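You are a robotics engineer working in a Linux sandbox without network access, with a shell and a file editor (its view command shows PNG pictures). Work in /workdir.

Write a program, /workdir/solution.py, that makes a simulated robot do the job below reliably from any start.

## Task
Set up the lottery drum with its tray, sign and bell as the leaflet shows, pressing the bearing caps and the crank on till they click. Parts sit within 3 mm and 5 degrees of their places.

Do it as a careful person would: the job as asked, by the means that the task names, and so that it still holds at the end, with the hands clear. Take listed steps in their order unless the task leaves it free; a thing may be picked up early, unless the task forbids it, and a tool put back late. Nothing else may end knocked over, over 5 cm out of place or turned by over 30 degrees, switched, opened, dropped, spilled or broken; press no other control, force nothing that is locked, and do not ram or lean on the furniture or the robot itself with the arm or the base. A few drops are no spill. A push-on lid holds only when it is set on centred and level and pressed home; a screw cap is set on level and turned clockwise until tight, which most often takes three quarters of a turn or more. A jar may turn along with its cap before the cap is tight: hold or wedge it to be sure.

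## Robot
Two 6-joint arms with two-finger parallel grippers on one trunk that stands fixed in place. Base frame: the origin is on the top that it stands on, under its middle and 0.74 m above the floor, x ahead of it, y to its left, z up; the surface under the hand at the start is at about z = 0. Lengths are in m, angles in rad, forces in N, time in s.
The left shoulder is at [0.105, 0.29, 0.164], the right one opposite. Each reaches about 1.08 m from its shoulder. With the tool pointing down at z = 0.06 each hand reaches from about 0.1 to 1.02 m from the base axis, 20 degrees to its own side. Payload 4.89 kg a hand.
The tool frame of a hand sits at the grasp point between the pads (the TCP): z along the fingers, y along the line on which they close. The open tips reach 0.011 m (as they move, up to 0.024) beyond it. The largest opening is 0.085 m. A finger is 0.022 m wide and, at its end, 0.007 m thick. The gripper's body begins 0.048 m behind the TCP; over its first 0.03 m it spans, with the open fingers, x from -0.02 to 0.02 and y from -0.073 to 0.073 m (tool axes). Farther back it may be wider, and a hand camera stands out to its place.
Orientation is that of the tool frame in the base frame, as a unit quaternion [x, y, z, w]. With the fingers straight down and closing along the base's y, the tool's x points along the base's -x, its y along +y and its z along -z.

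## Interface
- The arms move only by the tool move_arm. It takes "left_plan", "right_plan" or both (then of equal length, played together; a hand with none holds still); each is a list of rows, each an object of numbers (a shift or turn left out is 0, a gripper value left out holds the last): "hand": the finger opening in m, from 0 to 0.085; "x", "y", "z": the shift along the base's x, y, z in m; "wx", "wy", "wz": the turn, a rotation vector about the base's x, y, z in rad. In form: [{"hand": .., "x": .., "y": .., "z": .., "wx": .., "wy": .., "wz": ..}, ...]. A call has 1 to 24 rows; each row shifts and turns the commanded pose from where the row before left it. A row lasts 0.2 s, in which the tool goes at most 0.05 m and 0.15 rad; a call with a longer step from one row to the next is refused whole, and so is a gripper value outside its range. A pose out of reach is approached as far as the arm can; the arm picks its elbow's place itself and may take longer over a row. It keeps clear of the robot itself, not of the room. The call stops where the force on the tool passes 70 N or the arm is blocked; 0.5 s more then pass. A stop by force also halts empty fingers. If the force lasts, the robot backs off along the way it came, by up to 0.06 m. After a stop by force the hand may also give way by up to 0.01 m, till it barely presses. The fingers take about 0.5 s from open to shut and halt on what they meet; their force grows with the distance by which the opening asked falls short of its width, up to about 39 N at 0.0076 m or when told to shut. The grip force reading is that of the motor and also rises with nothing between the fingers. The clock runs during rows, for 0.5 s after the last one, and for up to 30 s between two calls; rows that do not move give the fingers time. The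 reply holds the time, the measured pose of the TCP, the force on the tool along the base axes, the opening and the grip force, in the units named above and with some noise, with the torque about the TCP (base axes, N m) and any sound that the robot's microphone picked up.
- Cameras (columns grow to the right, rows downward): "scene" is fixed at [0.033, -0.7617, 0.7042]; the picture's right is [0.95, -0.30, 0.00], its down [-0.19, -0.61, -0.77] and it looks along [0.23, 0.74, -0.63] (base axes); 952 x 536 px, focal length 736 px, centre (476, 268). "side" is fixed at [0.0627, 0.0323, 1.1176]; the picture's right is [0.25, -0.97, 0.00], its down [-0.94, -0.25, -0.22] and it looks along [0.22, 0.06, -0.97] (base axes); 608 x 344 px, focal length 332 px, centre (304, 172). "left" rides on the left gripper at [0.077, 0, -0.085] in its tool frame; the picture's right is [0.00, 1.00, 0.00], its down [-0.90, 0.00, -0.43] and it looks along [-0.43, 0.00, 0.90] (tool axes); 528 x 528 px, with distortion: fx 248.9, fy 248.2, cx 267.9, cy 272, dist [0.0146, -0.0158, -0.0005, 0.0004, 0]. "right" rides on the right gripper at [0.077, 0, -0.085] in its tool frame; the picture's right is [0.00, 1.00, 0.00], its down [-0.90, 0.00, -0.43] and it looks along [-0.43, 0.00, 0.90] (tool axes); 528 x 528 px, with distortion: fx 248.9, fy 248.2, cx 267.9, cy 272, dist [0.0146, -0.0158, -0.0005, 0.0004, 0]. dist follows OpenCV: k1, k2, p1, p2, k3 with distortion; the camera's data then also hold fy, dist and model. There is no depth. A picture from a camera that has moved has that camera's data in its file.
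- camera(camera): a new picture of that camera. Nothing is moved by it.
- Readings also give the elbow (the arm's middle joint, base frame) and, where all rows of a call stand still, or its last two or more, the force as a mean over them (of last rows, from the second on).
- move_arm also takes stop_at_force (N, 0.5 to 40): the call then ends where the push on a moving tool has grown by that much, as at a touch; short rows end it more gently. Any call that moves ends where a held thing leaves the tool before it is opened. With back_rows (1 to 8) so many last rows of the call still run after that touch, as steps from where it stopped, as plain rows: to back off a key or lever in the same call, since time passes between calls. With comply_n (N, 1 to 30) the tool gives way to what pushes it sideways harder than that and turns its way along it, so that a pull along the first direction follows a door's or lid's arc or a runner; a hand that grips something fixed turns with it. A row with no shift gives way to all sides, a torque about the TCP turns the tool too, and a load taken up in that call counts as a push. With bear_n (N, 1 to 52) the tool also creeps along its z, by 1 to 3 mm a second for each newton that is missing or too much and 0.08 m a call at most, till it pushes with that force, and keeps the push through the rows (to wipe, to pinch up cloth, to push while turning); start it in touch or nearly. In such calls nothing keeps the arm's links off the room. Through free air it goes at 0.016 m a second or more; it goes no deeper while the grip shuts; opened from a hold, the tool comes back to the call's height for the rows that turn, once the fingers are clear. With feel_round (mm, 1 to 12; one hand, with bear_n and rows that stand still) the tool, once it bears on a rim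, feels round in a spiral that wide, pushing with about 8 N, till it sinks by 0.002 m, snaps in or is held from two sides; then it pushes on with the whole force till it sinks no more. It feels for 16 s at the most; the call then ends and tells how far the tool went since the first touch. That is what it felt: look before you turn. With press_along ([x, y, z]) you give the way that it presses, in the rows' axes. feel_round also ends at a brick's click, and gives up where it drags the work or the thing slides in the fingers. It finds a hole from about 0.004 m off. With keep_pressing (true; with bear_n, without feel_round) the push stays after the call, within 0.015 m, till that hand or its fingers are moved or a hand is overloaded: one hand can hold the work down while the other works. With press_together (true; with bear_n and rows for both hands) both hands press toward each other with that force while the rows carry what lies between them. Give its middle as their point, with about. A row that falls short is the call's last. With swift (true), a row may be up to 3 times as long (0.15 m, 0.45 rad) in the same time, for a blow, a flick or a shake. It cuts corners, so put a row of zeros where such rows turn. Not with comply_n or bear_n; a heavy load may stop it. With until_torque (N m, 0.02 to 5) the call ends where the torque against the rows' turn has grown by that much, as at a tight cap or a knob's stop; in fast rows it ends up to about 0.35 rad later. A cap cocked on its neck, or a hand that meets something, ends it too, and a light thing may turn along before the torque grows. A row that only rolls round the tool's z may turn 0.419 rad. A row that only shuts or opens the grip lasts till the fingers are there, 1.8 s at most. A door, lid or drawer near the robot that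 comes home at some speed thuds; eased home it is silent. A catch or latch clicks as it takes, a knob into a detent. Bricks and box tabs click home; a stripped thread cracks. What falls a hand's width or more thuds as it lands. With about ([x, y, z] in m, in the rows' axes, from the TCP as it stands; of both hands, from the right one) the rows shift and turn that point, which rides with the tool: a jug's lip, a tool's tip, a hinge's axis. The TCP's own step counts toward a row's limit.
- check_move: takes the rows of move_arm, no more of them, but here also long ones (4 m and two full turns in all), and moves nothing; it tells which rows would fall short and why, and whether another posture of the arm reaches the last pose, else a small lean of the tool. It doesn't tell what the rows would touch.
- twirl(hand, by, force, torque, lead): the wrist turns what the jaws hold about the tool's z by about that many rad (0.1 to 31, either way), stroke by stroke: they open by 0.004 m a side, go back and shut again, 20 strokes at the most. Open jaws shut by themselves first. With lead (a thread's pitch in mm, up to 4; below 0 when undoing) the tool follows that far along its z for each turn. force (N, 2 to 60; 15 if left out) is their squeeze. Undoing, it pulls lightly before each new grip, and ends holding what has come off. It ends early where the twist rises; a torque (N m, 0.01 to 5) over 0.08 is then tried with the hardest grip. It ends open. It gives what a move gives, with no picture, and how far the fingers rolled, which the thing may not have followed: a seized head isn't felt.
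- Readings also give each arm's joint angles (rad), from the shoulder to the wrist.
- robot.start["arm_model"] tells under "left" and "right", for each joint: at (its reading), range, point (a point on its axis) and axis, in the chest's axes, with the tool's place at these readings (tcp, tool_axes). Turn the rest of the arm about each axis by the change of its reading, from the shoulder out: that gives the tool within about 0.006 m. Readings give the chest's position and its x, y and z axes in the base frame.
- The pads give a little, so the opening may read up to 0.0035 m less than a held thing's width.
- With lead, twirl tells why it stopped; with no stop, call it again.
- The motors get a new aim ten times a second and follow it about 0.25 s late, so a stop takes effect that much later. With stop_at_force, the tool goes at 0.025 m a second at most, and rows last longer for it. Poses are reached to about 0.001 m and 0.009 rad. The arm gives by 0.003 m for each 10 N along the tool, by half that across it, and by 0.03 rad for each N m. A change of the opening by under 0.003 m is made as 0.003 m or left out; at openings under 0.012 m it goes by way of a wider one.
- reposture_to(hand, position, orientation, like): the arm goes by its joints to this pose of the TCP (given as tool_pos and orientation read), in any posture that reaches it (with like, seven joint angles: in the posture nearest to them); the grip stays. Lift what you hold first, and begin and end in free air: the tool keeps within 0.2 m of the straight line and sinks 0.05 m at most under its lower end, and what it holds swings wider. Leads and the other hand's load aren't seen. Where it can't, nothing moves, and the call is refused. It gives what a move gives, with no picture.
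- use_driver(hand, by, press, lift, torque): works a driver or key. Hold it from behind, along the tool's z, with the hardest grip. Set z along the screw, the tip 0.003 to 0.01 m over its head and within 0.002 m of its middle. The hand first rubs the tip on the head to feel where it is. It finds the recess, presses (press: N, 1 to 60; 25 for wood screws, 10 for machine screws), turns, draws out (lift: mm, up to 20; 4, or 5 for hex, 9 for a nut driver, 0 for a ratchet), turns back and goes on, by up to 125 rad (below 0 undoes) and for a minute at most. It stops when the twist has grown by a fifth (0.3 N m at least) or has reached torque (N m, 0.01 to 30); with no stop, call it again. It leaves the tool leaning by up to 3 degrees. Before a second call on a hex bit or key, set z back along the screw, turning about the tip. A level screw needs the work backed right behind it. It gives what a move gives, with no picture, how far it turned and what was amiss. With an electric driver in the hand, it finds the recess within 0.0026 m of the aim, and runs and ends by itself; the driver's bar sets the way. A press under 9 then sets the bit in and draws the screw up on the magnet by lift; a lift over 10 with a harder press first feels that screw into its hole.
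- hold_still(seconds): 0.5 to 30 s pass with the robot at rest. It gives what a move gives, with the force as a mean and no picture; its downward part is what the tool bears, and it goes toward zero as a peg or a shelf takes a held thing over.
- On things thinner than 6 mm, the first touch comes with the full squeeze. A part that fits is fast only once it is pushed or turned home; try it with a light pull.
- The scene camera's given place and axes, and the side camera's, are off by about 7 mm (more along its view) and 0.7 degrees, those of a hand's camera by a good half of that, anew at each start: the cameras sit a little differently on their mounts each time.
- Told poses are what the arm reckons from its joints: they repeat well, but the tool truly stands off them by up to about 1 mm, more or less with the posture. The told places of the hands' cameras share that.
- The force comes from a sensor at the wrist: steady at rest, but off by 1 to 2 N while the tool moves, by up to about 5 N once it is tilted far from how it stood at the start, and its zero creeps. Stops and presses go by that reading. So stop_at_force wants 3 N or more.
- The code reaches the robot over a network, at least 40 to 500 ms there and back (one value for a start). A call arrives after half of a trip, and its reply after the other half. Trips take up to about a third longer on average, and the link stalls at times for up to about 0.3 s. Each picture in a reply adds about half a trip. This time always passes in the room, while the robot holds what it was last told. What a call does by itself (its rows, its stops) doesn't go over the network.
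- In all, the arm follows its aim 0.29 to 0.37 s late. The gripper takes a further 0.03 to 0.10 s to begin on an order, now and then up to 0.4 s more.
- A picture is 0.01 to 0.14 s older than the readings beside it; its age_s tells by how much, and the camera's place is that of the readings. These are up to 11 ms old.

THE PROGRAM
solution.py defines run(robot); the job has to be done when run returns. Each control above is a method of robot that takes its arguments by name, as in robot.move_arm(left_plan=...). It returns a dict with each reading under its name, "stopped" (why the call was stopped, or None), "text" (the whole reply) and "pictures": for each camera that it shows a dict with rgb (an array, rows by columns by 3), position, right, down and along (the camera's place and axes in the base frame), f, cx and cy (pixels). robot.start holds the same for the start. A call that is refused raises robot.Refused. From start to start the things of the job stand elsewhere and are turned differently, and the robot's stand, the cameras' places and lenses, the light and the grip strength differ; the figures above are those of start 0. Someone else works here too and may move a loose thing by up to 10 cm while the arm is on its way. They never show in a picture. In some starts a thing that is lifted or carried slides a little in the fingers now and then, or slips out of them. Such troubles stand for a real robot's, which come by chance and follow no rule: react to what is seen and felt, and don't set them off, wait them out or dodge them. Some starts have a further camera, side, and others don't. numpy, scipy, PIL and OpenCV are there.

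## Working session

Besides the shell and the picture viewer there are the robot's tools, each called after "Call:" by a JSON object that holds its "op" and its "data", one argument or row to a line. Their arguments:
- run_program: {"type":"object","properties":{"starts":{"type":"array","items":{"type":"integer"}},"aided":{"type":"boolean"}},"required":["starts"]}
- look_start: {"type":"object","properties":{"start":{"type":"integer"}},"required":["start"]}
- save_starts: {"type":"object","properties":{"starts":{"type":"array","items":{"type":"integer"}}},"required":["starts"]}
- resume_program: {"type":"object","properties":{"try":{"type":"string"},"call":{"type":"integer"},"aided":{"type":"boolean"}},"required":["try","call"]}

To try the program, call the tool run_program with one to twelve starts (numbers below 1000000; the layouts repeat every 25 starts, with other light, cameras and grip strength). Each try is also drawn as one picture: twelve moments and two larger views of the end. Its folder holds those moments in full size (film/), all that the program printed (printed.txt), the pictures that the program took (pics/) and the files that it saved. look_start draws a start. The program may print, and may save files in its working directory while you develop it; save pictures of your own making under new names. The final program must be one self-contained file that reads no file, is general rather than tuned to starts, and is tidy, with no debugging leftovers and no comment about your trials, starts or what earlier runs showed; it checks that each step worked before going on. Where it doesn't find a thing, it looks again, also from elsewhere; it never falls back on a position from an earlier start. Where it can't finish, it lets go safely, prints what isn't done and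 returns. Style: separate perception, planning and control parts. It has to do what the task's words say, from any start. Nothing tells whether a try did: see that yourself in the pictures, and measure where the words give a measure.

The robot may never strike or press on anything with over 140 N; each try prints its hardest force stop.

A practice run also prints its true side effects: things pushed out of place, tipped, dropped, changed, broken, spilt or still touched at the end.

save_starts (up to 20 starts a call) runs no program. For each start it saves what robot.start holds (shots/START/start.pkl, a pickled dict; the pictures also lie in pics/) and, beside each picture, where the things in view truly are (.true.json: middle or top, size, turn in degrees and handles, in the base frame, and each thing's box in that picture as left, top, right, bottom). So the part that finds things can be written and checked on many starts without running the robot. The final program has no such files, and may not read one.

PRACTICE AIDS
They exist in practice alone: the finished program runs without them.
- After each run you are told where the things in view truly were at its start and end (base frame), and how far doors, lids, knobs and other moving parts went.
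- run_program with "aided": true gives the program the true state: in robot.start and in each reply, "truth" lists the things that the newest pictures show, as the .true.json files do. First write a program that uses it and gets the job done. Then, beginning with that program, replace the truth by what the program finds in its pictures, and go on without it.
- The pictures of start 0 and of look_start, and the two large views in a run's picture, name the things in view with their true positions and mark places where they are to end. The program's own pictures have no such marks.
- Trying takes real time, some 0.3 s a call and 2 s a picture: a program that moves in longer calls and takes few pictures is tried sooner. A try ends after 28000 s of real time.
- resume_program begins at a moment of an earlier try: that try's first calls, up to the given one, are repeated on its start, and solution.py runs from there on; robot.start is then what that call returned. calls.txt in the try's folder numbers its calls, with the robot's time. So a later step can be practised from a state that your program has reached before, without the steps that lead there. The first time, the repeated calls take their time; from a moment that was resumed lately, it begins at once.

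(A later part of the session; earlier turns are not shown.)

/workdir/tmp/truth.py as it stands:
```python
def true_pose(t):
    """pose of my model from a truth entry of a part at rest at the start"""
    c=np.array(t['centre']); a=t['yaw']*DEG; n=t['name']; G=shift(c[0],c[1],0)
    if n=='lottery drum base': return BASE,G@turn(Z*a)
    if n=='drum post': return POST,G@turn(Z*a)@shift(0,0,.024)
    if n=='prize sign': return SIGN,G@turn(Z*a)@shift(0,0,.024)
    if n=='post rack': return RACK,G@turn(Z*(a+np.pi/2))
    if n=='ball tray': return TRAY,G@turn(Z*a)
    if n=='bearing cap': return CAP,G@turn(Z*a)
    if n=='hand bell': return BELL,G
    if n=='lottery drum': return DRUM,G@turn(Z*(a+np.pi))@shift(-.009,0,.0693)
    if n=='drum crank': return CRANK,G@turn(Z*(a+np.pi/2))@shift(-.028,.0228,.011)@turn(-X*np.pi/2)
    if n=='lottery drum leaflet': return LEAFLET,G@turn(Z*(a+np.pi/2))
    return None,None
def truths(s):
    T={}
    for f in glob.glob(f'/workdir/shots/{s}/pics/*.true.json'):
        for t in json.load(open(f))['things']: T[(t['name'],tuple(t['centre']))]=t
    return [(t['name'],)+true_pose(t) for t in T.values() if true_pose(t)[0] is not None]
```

```bash
cd /workdir && cut -c1-200 runs/019_start3/printed.txt | grep -v "^.\{10,16\}\[(" | tail -n 60; cat tmp/t43.py
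```

```text
   8  960s       [('base', [-0.7, -0.0, 16.0], 0), ('drum', [8.5, 34.8, 117.0], 90), ('cap', [38.6, 34.2, 139.0], 0), ('cap', [-40.7, 34.9, 139.0], 0)]
   9  962s helper 1 tip [-49.4  34.  117.1] F [-0.5 -1.1  0.7] hub [ 72.   35.6 116.7] F [ 0.6 -0.8 -0.1] M [124.  80.  10.] w 0.0216
  10  962s       [('base', [-0.7, -0.0, 16.0], 0), ('drum', [8.5, 34.8, 117.0], 90), ('cap', [38.6, 34.2, 139.0], 0), ('cap', [-40.7, 34.9, 139.0], 0)]
  11  964s helper 1 tip [-48.4  34.4 117.1] F [-0.4 -0.9  0.2] hub [ 72.   35.6 116.7] F [ 0.3 -1.  -0.2] M [147.  42.  20.] w 0.0216
  12  964s       [('base', [-0.7, -0.0, 16.0], 0), ('drum', [8.5, 34.8, 117.0], 90), ('cap', [38.6, 34.2, 139.0], 0), ('cap', [-40.7, 34.9, 139.0], 0)]
  13  966s helper 1 tip [-47.5  34.3 117. ] F [-0.7 -0.9  0.8] hub [ 72.   35.6 116.7] F [ 0.3 -1.2 -0.2] M [179.  24.  20.] w 0.0216
  14  966s       [('base', [-0.7, -0.0, 16.0], 0), ('drum', [9.5, 34.9, 117.0], 90), ('cap', [38.6, 34.2, 139.0], 0), ('cap', [-40.7, 34.9, 139.0], 0)]
  15  969s helper 1 tip [-46.5  34.2 117.1] F [-0.9 -0.7  0.8] hub [ 72.   35.6 116.7] F [ 0.6 -0.9 -0.1] M [155.  73.  20.] w 0.0216
  16  969s       [('base', [-0.7, -0.0, 16.0], 0), ('drum', [10.5, 35.0, 117.0], 90), ('cap', [39.6, 34.3, 139.0], 1), ('cap', [-39.7, 35.0, 139.0], 0)]
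  17  971s helper 1 tip [-45.4  34.2 116.8] F [-0.7 -1.   0.9] hub [ 72.   35.6 116.7] F [ 0.3 -0.8 -0.1] M [128.  30.  20.] w 0.0216
  18  971s       [('base', [-0.7, -0.0, 16.0], 0), ('drum', [10.6, 34.0, 117.0], 90), ('cap', [40.6, 34.4, 139.0], 1), ('cap', [-38.6, 34.0, 139.0], 1)]
  19  973s helper -3 tip [-48.8  34.  117. ] F [ 0.4 -0.7 -0. ] hub [ 72.   35.6 116.7] F [ 0.4 -1.2 -0.3] M [176.  54.  20.] w 0.0216
  20  973s       [('base', [-0.7, -0.0, 16.0], 0), ('drum', [9.5, 34.9, 117.0], 90), ('cap', [38.6, 34.2, 139.0], 0), ('cap', [-40.7, 34.9, 139.0], 0)]
  24  980s before tip [-48.7  34.  117. ] F [ 0.1 -0.7  0.1] hub [ 70.3  35.1 117. ] F [ 0.7 -0.6 -0. ] M [95. 68. -0.] w 0.0216
  25  980s       [('base', [-0.7, -0.0, 16.0], 0), ('drum', [9.5, 34.9, 117.0], 90), ('cap', [38.6, 34.2, 139.0], 0), ('cap', [-40.7, 34.9, 139.0], 0)]
  26  982s  up 0 0 tip [-48.7  33.9 117. ] F [ 0.2 -1.  -0.2] hub [ 70.2  35.1 117. ] F [ 0.6 -0.4 -0.4] M [74. 76. 10.] w 0.0216
  27  984s peck 0 0 tip [-48.7  34.  117. ] F [-0.2 -0.6 -0.1] hub [ 64.3  34.6 117.1] F [ 0.7 -0.7 -0.3] M [166.  53.  -0.] w 0.0216
  28  984s       [('base', [-0.7, -0.0, 16.0], 0), ('drum', [9.5, 34.9, 117.0], 90), ('cap', [38.6, 34.2, 139.0], 0), ('cap', [-40.7, 34.9, 139.0], 0)]
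  30  988s  up -3 0 tip [-48.7  34.  117. ] F [ 0.1 -0.7  0.2] hub [ 69.5  32.2 117.1] F [ 0.6 -0.7 -0.9] M [113.  89.  10.] w 0.0216
  31  990s peck -3 0 tip [-48.7  34.  117. ] F [ 0.  -0.4  0.2] hub [ 64.6  32.1 117.6] F [ 0.6 -1.  -1.1] M [151.  -8. -20.] w 0.0216
  32  990s       [('base', [-0.7, -0.0, 16.0], 0), ('drum', [8.5, 34.8, 117.0], 90), ('cap', [37.7, 34.1, 139.0], 0), ('cap', [-41.7, 34.8, 139.0], 1)]
  34  993s  up -2 0 tip [-48.7  34.  117. ] F [ 0.1 -0.6  0.1] hub [ 69.8  33.3 117.6] F [-0.  -0.9 -0.7] M [123. -30.  10.] w 0.0216
  35  995s peck -2 0 tip [-48.7  33.9 117. ] F [-0.2 -0.3 -0.1] hub [ 64.8  33.1 117.4] F [ 1.1 -0.8 -0.1] M [162. 103. -20.] w 0.0216
  37  998s  up -1 0 tip [-48.7  34.  117. ] F [ 0.1 -0.6  0.1] hub [ 69.9  34.3 117.2] F [-0.2 -1.1 -0.2] M [175. -56.  20.] w 0.0216
  38 1000s peck -1 0 tip [-48.7  34.  117. ] F [ 0.4 -0.5  0.3] hub [ 63.9  34.8 117.5] F [-0.4 -0.9 -0.4] M [157. -78.  -0.] w 0.0216
  40 1004s  up 1 0 tip [-48.7  34.  117. ] F [ 0.  -0.5  0.1] hub [ 70.1  36.9 117.3] F [ 0.2 -1.3 -1. ] M [200.   6.  10.] w 0.0216
  41 1006s peck 1 0 tip [-48.7  34.  117. ] F [-0.1 -0.5  0.1] hub [ 64.   36.8 117.3] F [ 1.2 -0.7 -0.6] M [122. 110. -10.] w 0.0216
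  43 1009s  up 2 0 tip [-48.7  34.  117. ] F [ 0.1 -0.7  0.3] hub [ 70.2  38.1 117.1] F [ 0.7 -0.6 -0.5] M [86. 57. 10.] w 0.0216
  44 1011s peck 2 0 tip [-48.7  34.  117. ] F [-0.  -0.7  0.3] hub [ 64.5  38.  117. ] F [ 1.2 -0.8 -0. ] M [144.  82. -10.] w 0.0216
  46 1014s  up 3 0 tip [-48.7  34.  117. ] F [ 0.1 -0.5  0.1] hub [ 69.7  39.2 117.3] F [-0.3 -0.8 -0.7] M [126. -70.  10.] w 0.0216
  47 1016s peck 3 0 tip [-48.7  34.  117. ] F [ 0.  -0.4 -0. ] hub [ 65.   38.8 117.4] F [ 0.7 -0.9 -0.5] M [149.  22.  -0.] w 0.0216
  48 1016s       [('base', [-0.7, -0.0, 16.0], 0), ('drum', [8.5, 34.8, 117.0], 90), ('cap', [37.7, 34.1, 139.0], 0), ('cap', [-40.7, 34.9, 139.0], 0)]
  50 1020s  up 0 -3 tip [-48.7  34.  117. ] F [-0.  -0.7  0.2] hub [ 70.   35.8 114. ] F [ 0.5 -0.8 -0.9] M [126.  60.  10.] w 0.0216
  51 1022s peck 0 -3 tip [-48.8  34.  117. ] F [-0.2 -0.8  0.2] hub [ 64.4  35.9 114.5] F [ 1.6 -0.4 -0.4] M [ 91. 118. -20.] w 0.0216
  52 1022s       [('base', [-0.7, -0.0, 16.0], 0), ('drum', [7.5, 34.7, 117.0], 90), ('cap', [36.6, 35.0, 139.0], 1), ('cap', [-41.7, 34.8, 139.0], 1)]
  54 1025s  up 0 -2 tip [-48.7  34.  117. ] F [ 0.  -0.6 -0.2] hub [ 69.9  36.1 115.1] F [ 0.2 -0.9 -0.6] M [129.  20.  10.] w 0.0216
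  55 1027s peck 0 -2 tip [-48.8  33.9 117. ] F [ 0.  -0.5 -0.1] hub [ 64.1  35.8 114.9] F [ 1.2 -0.7 -0.2] M [115.  69. -20.] w 0.0216
  57 1030s  up 0 -1 tip [-48.7  33.9 117. ] F [ 0.1 -0.8 -0.1] hub [ 69.8  36.1 116.3] F [ 0.2 -1.3 -0.8] M [199.  16.  -0.] w 0.0216
  58 1032s peck 0 -1 tip [-48.7  33.9 117. ] F [-0.1 -0.9  0.1] hub [ 65.   35.7 116.2] F [ 0.7 -0.8 -0.8] M [147.  42. -10.] w 0.0216
  60 1035s  up 0 1 tip [-48.7  33.9 117. ] F [-0.1 -0.8 -0. ] hub [ 70.   36.2 117.8] F [ 0.2 -1.1 -0.5] M [169.  14.  10.] w 0.0216
  61 1037s peck 0 1 tip [-48.7  33.9 117. ] F [-0.1 -0.9  0.2] hub [ 64.3  36.  118.5] F [ 0.7 -0.7 -0.8] M [133.  91.  10.] w 0.0216
  63 1040s  up 0 2 tip [-48.7  33.9 117. ] F [-0.1 -0.9 -0. ] hub [ 69.9  36.1 119.2] F [ 0.3 -1.2 -0.9] M [188.  35.  -0.] w 0.0216
  64 1042s peck 0 2 tip [-48.7  34.  117. ] F [-0.  -0.7 -0.1] hub [ 64.7  36.1 119. ] F [ 0.6 -1.1 -1.1] M [175.  74.  20.] w 0.0216
  66 1046s  up 0 3 tip [-48.7  33.9 117. ] F [ 0.1 -0.9  0.2] hub [ 69.8  36.3 120.7] F [ 0.3 -0.7 -0.8] M [109.  19.  10.] w 0.0216
  67 1048s peck 0 3 tip [-48.7  34.  117. ] F [ 0.2 -0.5  0.1] hub [ 64.   36.3 120.3] F [ 0.7 -0.7 -0.8] M [134.  81.  -0.] w 0.0216
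  68 1048s       [('base', [-0.7, -0.0, 16.0], 0), ('drum', [8.5, 34.8, 117.0], 90), ('cap', [38.6, 34.2, 139.0], 0), ('cap', [-40.7, 34.9, 139.0], 0)]
  71 1053s in 5 tip [-48.7  33.9 117. ] F [ 0.3 -0.8 -0.1] hub [ 65.   36.3 117.6] F [ 0.4 -1.  -0.8] M [157.  43.  -0.] w 0.0216
  72 1053s       [('base', [-0.7, -0.0, 16.0], 0), ('drum', [8.5, 34.8, 117.0], 90), ('cap', [38.6, 34.2, 139.0], 0), ('cap', [-40.7, 34.9, 139.0], 0)]
  73 1055s in 7 tip [-48.7  34.  117. ] F [ 0.  -0.5  0.2] hub [ 63.   36.1 117.6] F [ 0.7 -0.8 -0.3] M [140.  11. -10.] w 0.0216
  74 1055s       [('base', [-0.7, -0.0, 16.0], 0), ('drum', [8.5, 34.8, 117.0], 90), ('cap', [37.7, 34.1, 139.0], 0), ('cap', [-40.7, 34.9, 139.0], 0)]
  75 1058s in 9 tip [-49.2  33.9 117.2] F [-2.1 -0.7  0.1] hub [ 61.7  36.2 118.1] F [ 3.2 -2.   1.1] M [226.  58. -80.] w 0.0216
  76 1058s       [('base', [-0.7, -0.0, 16.0], 0), ('drum', [7.4, 35.7, 117.0], 90), ('cap', [36.6, 35.0, 139.0], 1), ('cap', [-41.7, 34.8, 139.0], 1)]
  77 1060s in 11 tip [-50.3  33.9 117.3] F [-4.6 -1.1  0. ] hub [ 60.   36.8 118.1] F [ 6.1 -2.4  2.6] M [ 301.  124. -180.] w 0.0216
  78 1060s       [('base', [-0.7, -0.0, 16.0], 0), ('drum', [6.4, 35.6, 117.0], 90), ('cap', [35.6, 35.0, 139.0], 1), ('cap', [-40.7, 34.9, 139.0], 0)]
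  79 1062s in 13 tip [-50.6  33.8 117.6] F [-5.9 -0.6  0.2] hub [ 59.   36.4 118.5] F [ 7.1 -2.7  3.2] M [ 314.   85. -230.] w 0.0216
  80 1062s       [('base', [-0.7, -0.0, 16.0], 0), ('drum', [5.4, 35.6, 117.0], 90), ('cap', [35.5, 36.0, 139.0], 1), ('cap', [-41.7, 34.8, 139.0], 1)]
  81 1064s in 15 tip [-48.5  34.  117. ] F [ 0.1 -0.2  0.1] hub [ 54.3  36.2 117.9] F [ 0.7 -1.7  1.3] M [228. 159.  20.] w 0.0216
  82 1064s       [('base', [-0.7, -0.0, 16.0], 0), ('drum', [8.4, 35.8, 117.0], 90), ('cap', [37.6, 35.1, 139.0], 0), ('cap', [-38.7, 35.0, 139.0], 1)]
  83 1066s in 17 tip [-48.7  33.8 117.1] F [-0.9 -0.5  0.6] hub [ 53.   36.4 118.1] F [ 1.5 -2.7  2.1] M [296. 184.  30.] w 0.0216
  84 1066s       [('base', [-0.7, -0.0, 16.0], 0), ('drum', [7.4, 35.7, 117.0], 90), ('cap', [37.6, 35.1, 139.0], 0), ('cap', [-39.7, 35.0, 139.0], 0)]
exec(open('/workdir/tmp/rdev.py').read())
import time
cases=[c for c in pickle.load(open('/workdir/tmp/inhand.pkl','rb')) if c[0][0]==18]; runs={}
def curve(shape,tool,pose,view,depths):
    down=unit(-tool[2,:3]*(1,0,1)); out=[]
    for d in depths:
        P=tool@shift(*d*down)@pose
        e=Edges(view,shape,P,(),4.0,True)
        if len(e.local)<3: out.append([0]*4); continue
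        tell=(e.slopes(P,tool)[:,:3]@down*MM)
        w=np.minimum(np.abs(tell),1.0)**2
        row=[]
        for inner,sp in ((0,2.5),(0.2,2.5),(0.2,0),(0.0,0)):
            if sp: f=e.match(P,sp)[1]
            else:
                s=np.maximum(np.abs(tell)*1.2,1.5)[:,None]
                f=(np.clip((e.strengths-0.03)/0.35,0,1)/(1+(e.steps/s)**2)**2).max(axis=1)
            ww=w*np.where(e.rim,1,inner)
            row.append((f*ww).sum()/(ww.sum()+2))
        out.append(row)
    return np.array(out)
depths=np.arange(-3,20,0.5)*MM
ims=[]; res=[]
for (r,s,n),name,P,true,k in cases:
    R=runs.setdefault((r,s),None) or Run(r,s); runs[r,s]=R
    v=R.view(k); t=time.time(); c=curve(kind_of(name).shape,v.tool,P,v,depths); t=time.time()-t
    est=depths[c.argmax(axis=0)]/MM
    res.append((name,true,est))
    im=np.full((110,200,3),255,np.uint8)
    for j,col in ((1,(0,0,0)),(2,(0,0,255))):
        pts=np.c_[(depths/MM+8)*7,108-100*c[:,j]].astype(np.int32); cv2.polylines(im,[pts],False,col)
    cv2.line(im,(int((true+8)*7),0),(int((true+8)*7),110),(0,160,0)); cv2.putText(im,'%d/%d %s'%(s,n,name),(60,12),0,0.4,(0,0,255) if abs(est[2]-true)>1.5 else (200,0,0)); im[:,-1]=0; im[-1]=0
    ims.append(im)
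print(t)
while len(ims)%10: ims.append(0*ims[0])
cv2.imwrite('/workdir/tmp/o.png',np.vstack([np.hstack(ims[i:i+10]) for i in range(0,len(ims),10)]))
for j in range(4):
  for kind in 'post tray drum cap crank sign bell'.split():
    print(j,kind,[round(float(e[j]-t),1) for n,t,e in res if n.startswith(kind)])
```

```bash
cd /workdir && grep -h "left the tool" runs/01*/printed.txt | cut -c1-400 | head; grep -ho "heard: [a-z ,]*" runs/*/printed.txt | sort | uniq -c; cat tmp/mock.py; cat tmp/pdev.py
```

```text
 208  423s     > {} stopped: stopped in row 9 (right hand): the held thing left the tool; the commanded pose is now the measured one [ 0.4 -0.4 -0.4]
 208  423s   ! go_over: the right hand did not get there (stopped in row 9 (right hand): the held thing left the tool; the commanded pose is now the measured one)
 208  423s  ! seat: the right hand did not get there (stopped in row 9 (right hand): the held thing left the tool; the commanded pose is now the measured one)
tray: the right hand did not get there (stopped in row 9 (right hand): the held thing left the tool; the commanded pose is now the measured one).
 240  478s    > {'stop_at_force': 8} stopped: stopped in row 6 (right hand): the held thing left the tool; the commanded pose is now the measured one [0.5 0.  0. ]
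 465 1059s     > {} stopped: stopped in row 24 (left hand): the held thing left the tool; the commanded pose is now the measured one | heard: thud, thud | hardest press of base, trunk or arm so far: 72 N | stops so far: 3 [-0.5  1.  -0.5]
 465 1059s   ! go_over: the left hand did not get there (stopped in row 24 (left hand): the held thing left the tool; the commanded pose is now the measured one)
 465 1059s  ! press_crank: the left hand did not get there (stopped in row 24 (left hand): the held thing left the tool; the commanded pose is now the measured one)
crank: the left hand did not get there (stopped in row 24 (left hand): the held thing left the tool; the commanded pose is now the measured one).
 466 1060s   > {} stopped: stopped in row 1 (left hand): the held thing left the tool; the commanded pose is now the measured one | hardest press of base, trunk or arm so far: 72 N | stops so far: 3 [-0.5  0.8 -0.5]
      5 heard: snap
      8 heard: snap 
      1 heard: thud, thud 
import pickle,glob,json,time,sys
class Mock:
    class Refused(Exception): pass
    def __init__(s,n):
        s.start=pickle.load(open(f'/workdir/shots/{n}/start.pkl','rb'))
        T={}
        for f in glob.glob(f'/workdir/shots/{n}/pics/*.true.json'):
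            for t in json.load(open(f))['things']: T[(t['name'],tuple(t['centre']))]=t
        s.start['truth']=list(T.values()); s.r=dict(s.start); s.calls=0
        s.P={h:frame(Rotation.from_quat(s.r[h+'_orientation']).as_matrix(),s.r[h+'_tool_pos']) for h in HANDS}
    def move_arm(s,left_plan=None,right_plan=None,**kw):
        s.r=dict(s.r); s.calls+=1
        for h,rows in(('left',left_plan),('right',right_plan)):
            if not rows: continue
            assert 1<=len(rows)<=24
            for r in rows:
                d=np.array([r.get(k,0) for k in('x','y','z')]); w=np.array([r.get(k,0) for k in('wx','wy','wz')])
                assert np.linalg.norm(d)<=0.05 and np.linalg.norm(w)<=0.15
                s.P[h]=shift(*d)@turn(w,s.P[h][:3,3])@s.P[h]
                if 'hand' in r: s.r[h+'_width']=r['hand']
            q=joints_for(h,s.P[h])
            if q is None: print('MOCK: out of reach',h)
            else: s.r[h+'_joint angles']=list(np.insert(q,2,0))
            s.r[h+'_tool_pos']=list(s.P[h][:3,3]); s.r[h+'_orientation']=list(Rotation.from_matrix(s.P[h][:3,:3]).as_quat())
        s.r['clock']+=0.9+0.2*len(left_plan or right_plan)
        return s.r
    def camera(s,camera): return dict(pictures={camera:s.start['pictures'][camera]},truth=s.start['truth'])
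exec(open('/workdir/tmp/dev.py').read())
for f in 'b_parts c_robot d_perception'.split(): exec(compile(open(f'/workdir/src/{f}.py').read(),f,'exec'))
exec(open('/workdir/tmp/truth.py').read())
NAMES={'lottery drum base':'base','drum post':'post','prize sign':'sign','post rack':'rack','ball tray':'tray','bearing cap':'cap','hand bell':'bell','lottery drum':'drum','drum crank':'crank','lottery drum leaflet':'leaflet'}
def mkview(l,mounts):
    r=l['read']; h=l['hand']; bodies=[(MAST,SAME)]; C=[]
    for k in HANDS:
        P=frame(Rotation.from_quat(r[k+'_orientation']).as_matrix(),r[k+'_tool_pos']); bodies.append((gripper(min(max(r[k+'_width'],0),WIDEST)),P))
        C.append(forward(k,np.delete(r[k+'_joint angles'],2))[1][0])
        if k==h: tool=P
    v=View(l['pic'],mounts[h],bodies,(np.vstack(C),np.tile(BALL_RADII,2))); v.tag=l['tag']; v.hand=h; v.rgb=l['pic']['rgb']; v.tool=tool
    return v
def data(s):
    D=pickle.load(open(f'/workdir/runs/006_start{s}/data.pkl','rb')); mounts={h:np.eye(4) for h in HANDS}
    import os
    f=f'/workdir/tmp/mounts{s}.pkl'
    if os.path.exists(f) and USECAL: mounts=pickle.load(open(f,'rb'))
    return [mkview(l,mounts) for l in D['log']],[(NAMES[t['name']],)+true_pose(t) for t in D['truth']],mounts
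USECAL=True
def overlay(v,shape,P,size=400,pad=1.25,draw=True,gam=0.6):
    c=v.project(place(P,shape.corners)); mid=(c.min(0)+c.max(0))/2; r=(c.max(0)-c.min(0)).max()/2*pad; k=size/(2*r)
    A=np.array([[-k,0,size/2+k*mid[0]],[0,-k,size/2+k*mid[1]]]); im=cv2.warpAffine(v.rgb,A,(size,size),flags=cv2.INTER_CUBIC); im=(255*(im/255.)**gam).astype(np.uint8).copy()
    if draw:
        picked,px,ac,rim=_edges_in(v,shape,P); ok=~shape.hides(shape.edge_points[picked],place(inverse(P),v.eye))
        for p,m in zip(px[ok],rim[ok]): cv2.circle(im,tuple(np.rint(A@np.r_[p,1]).astype(int)),1,(0,255,0) if m else (0,255,255),-1)
    return im
```

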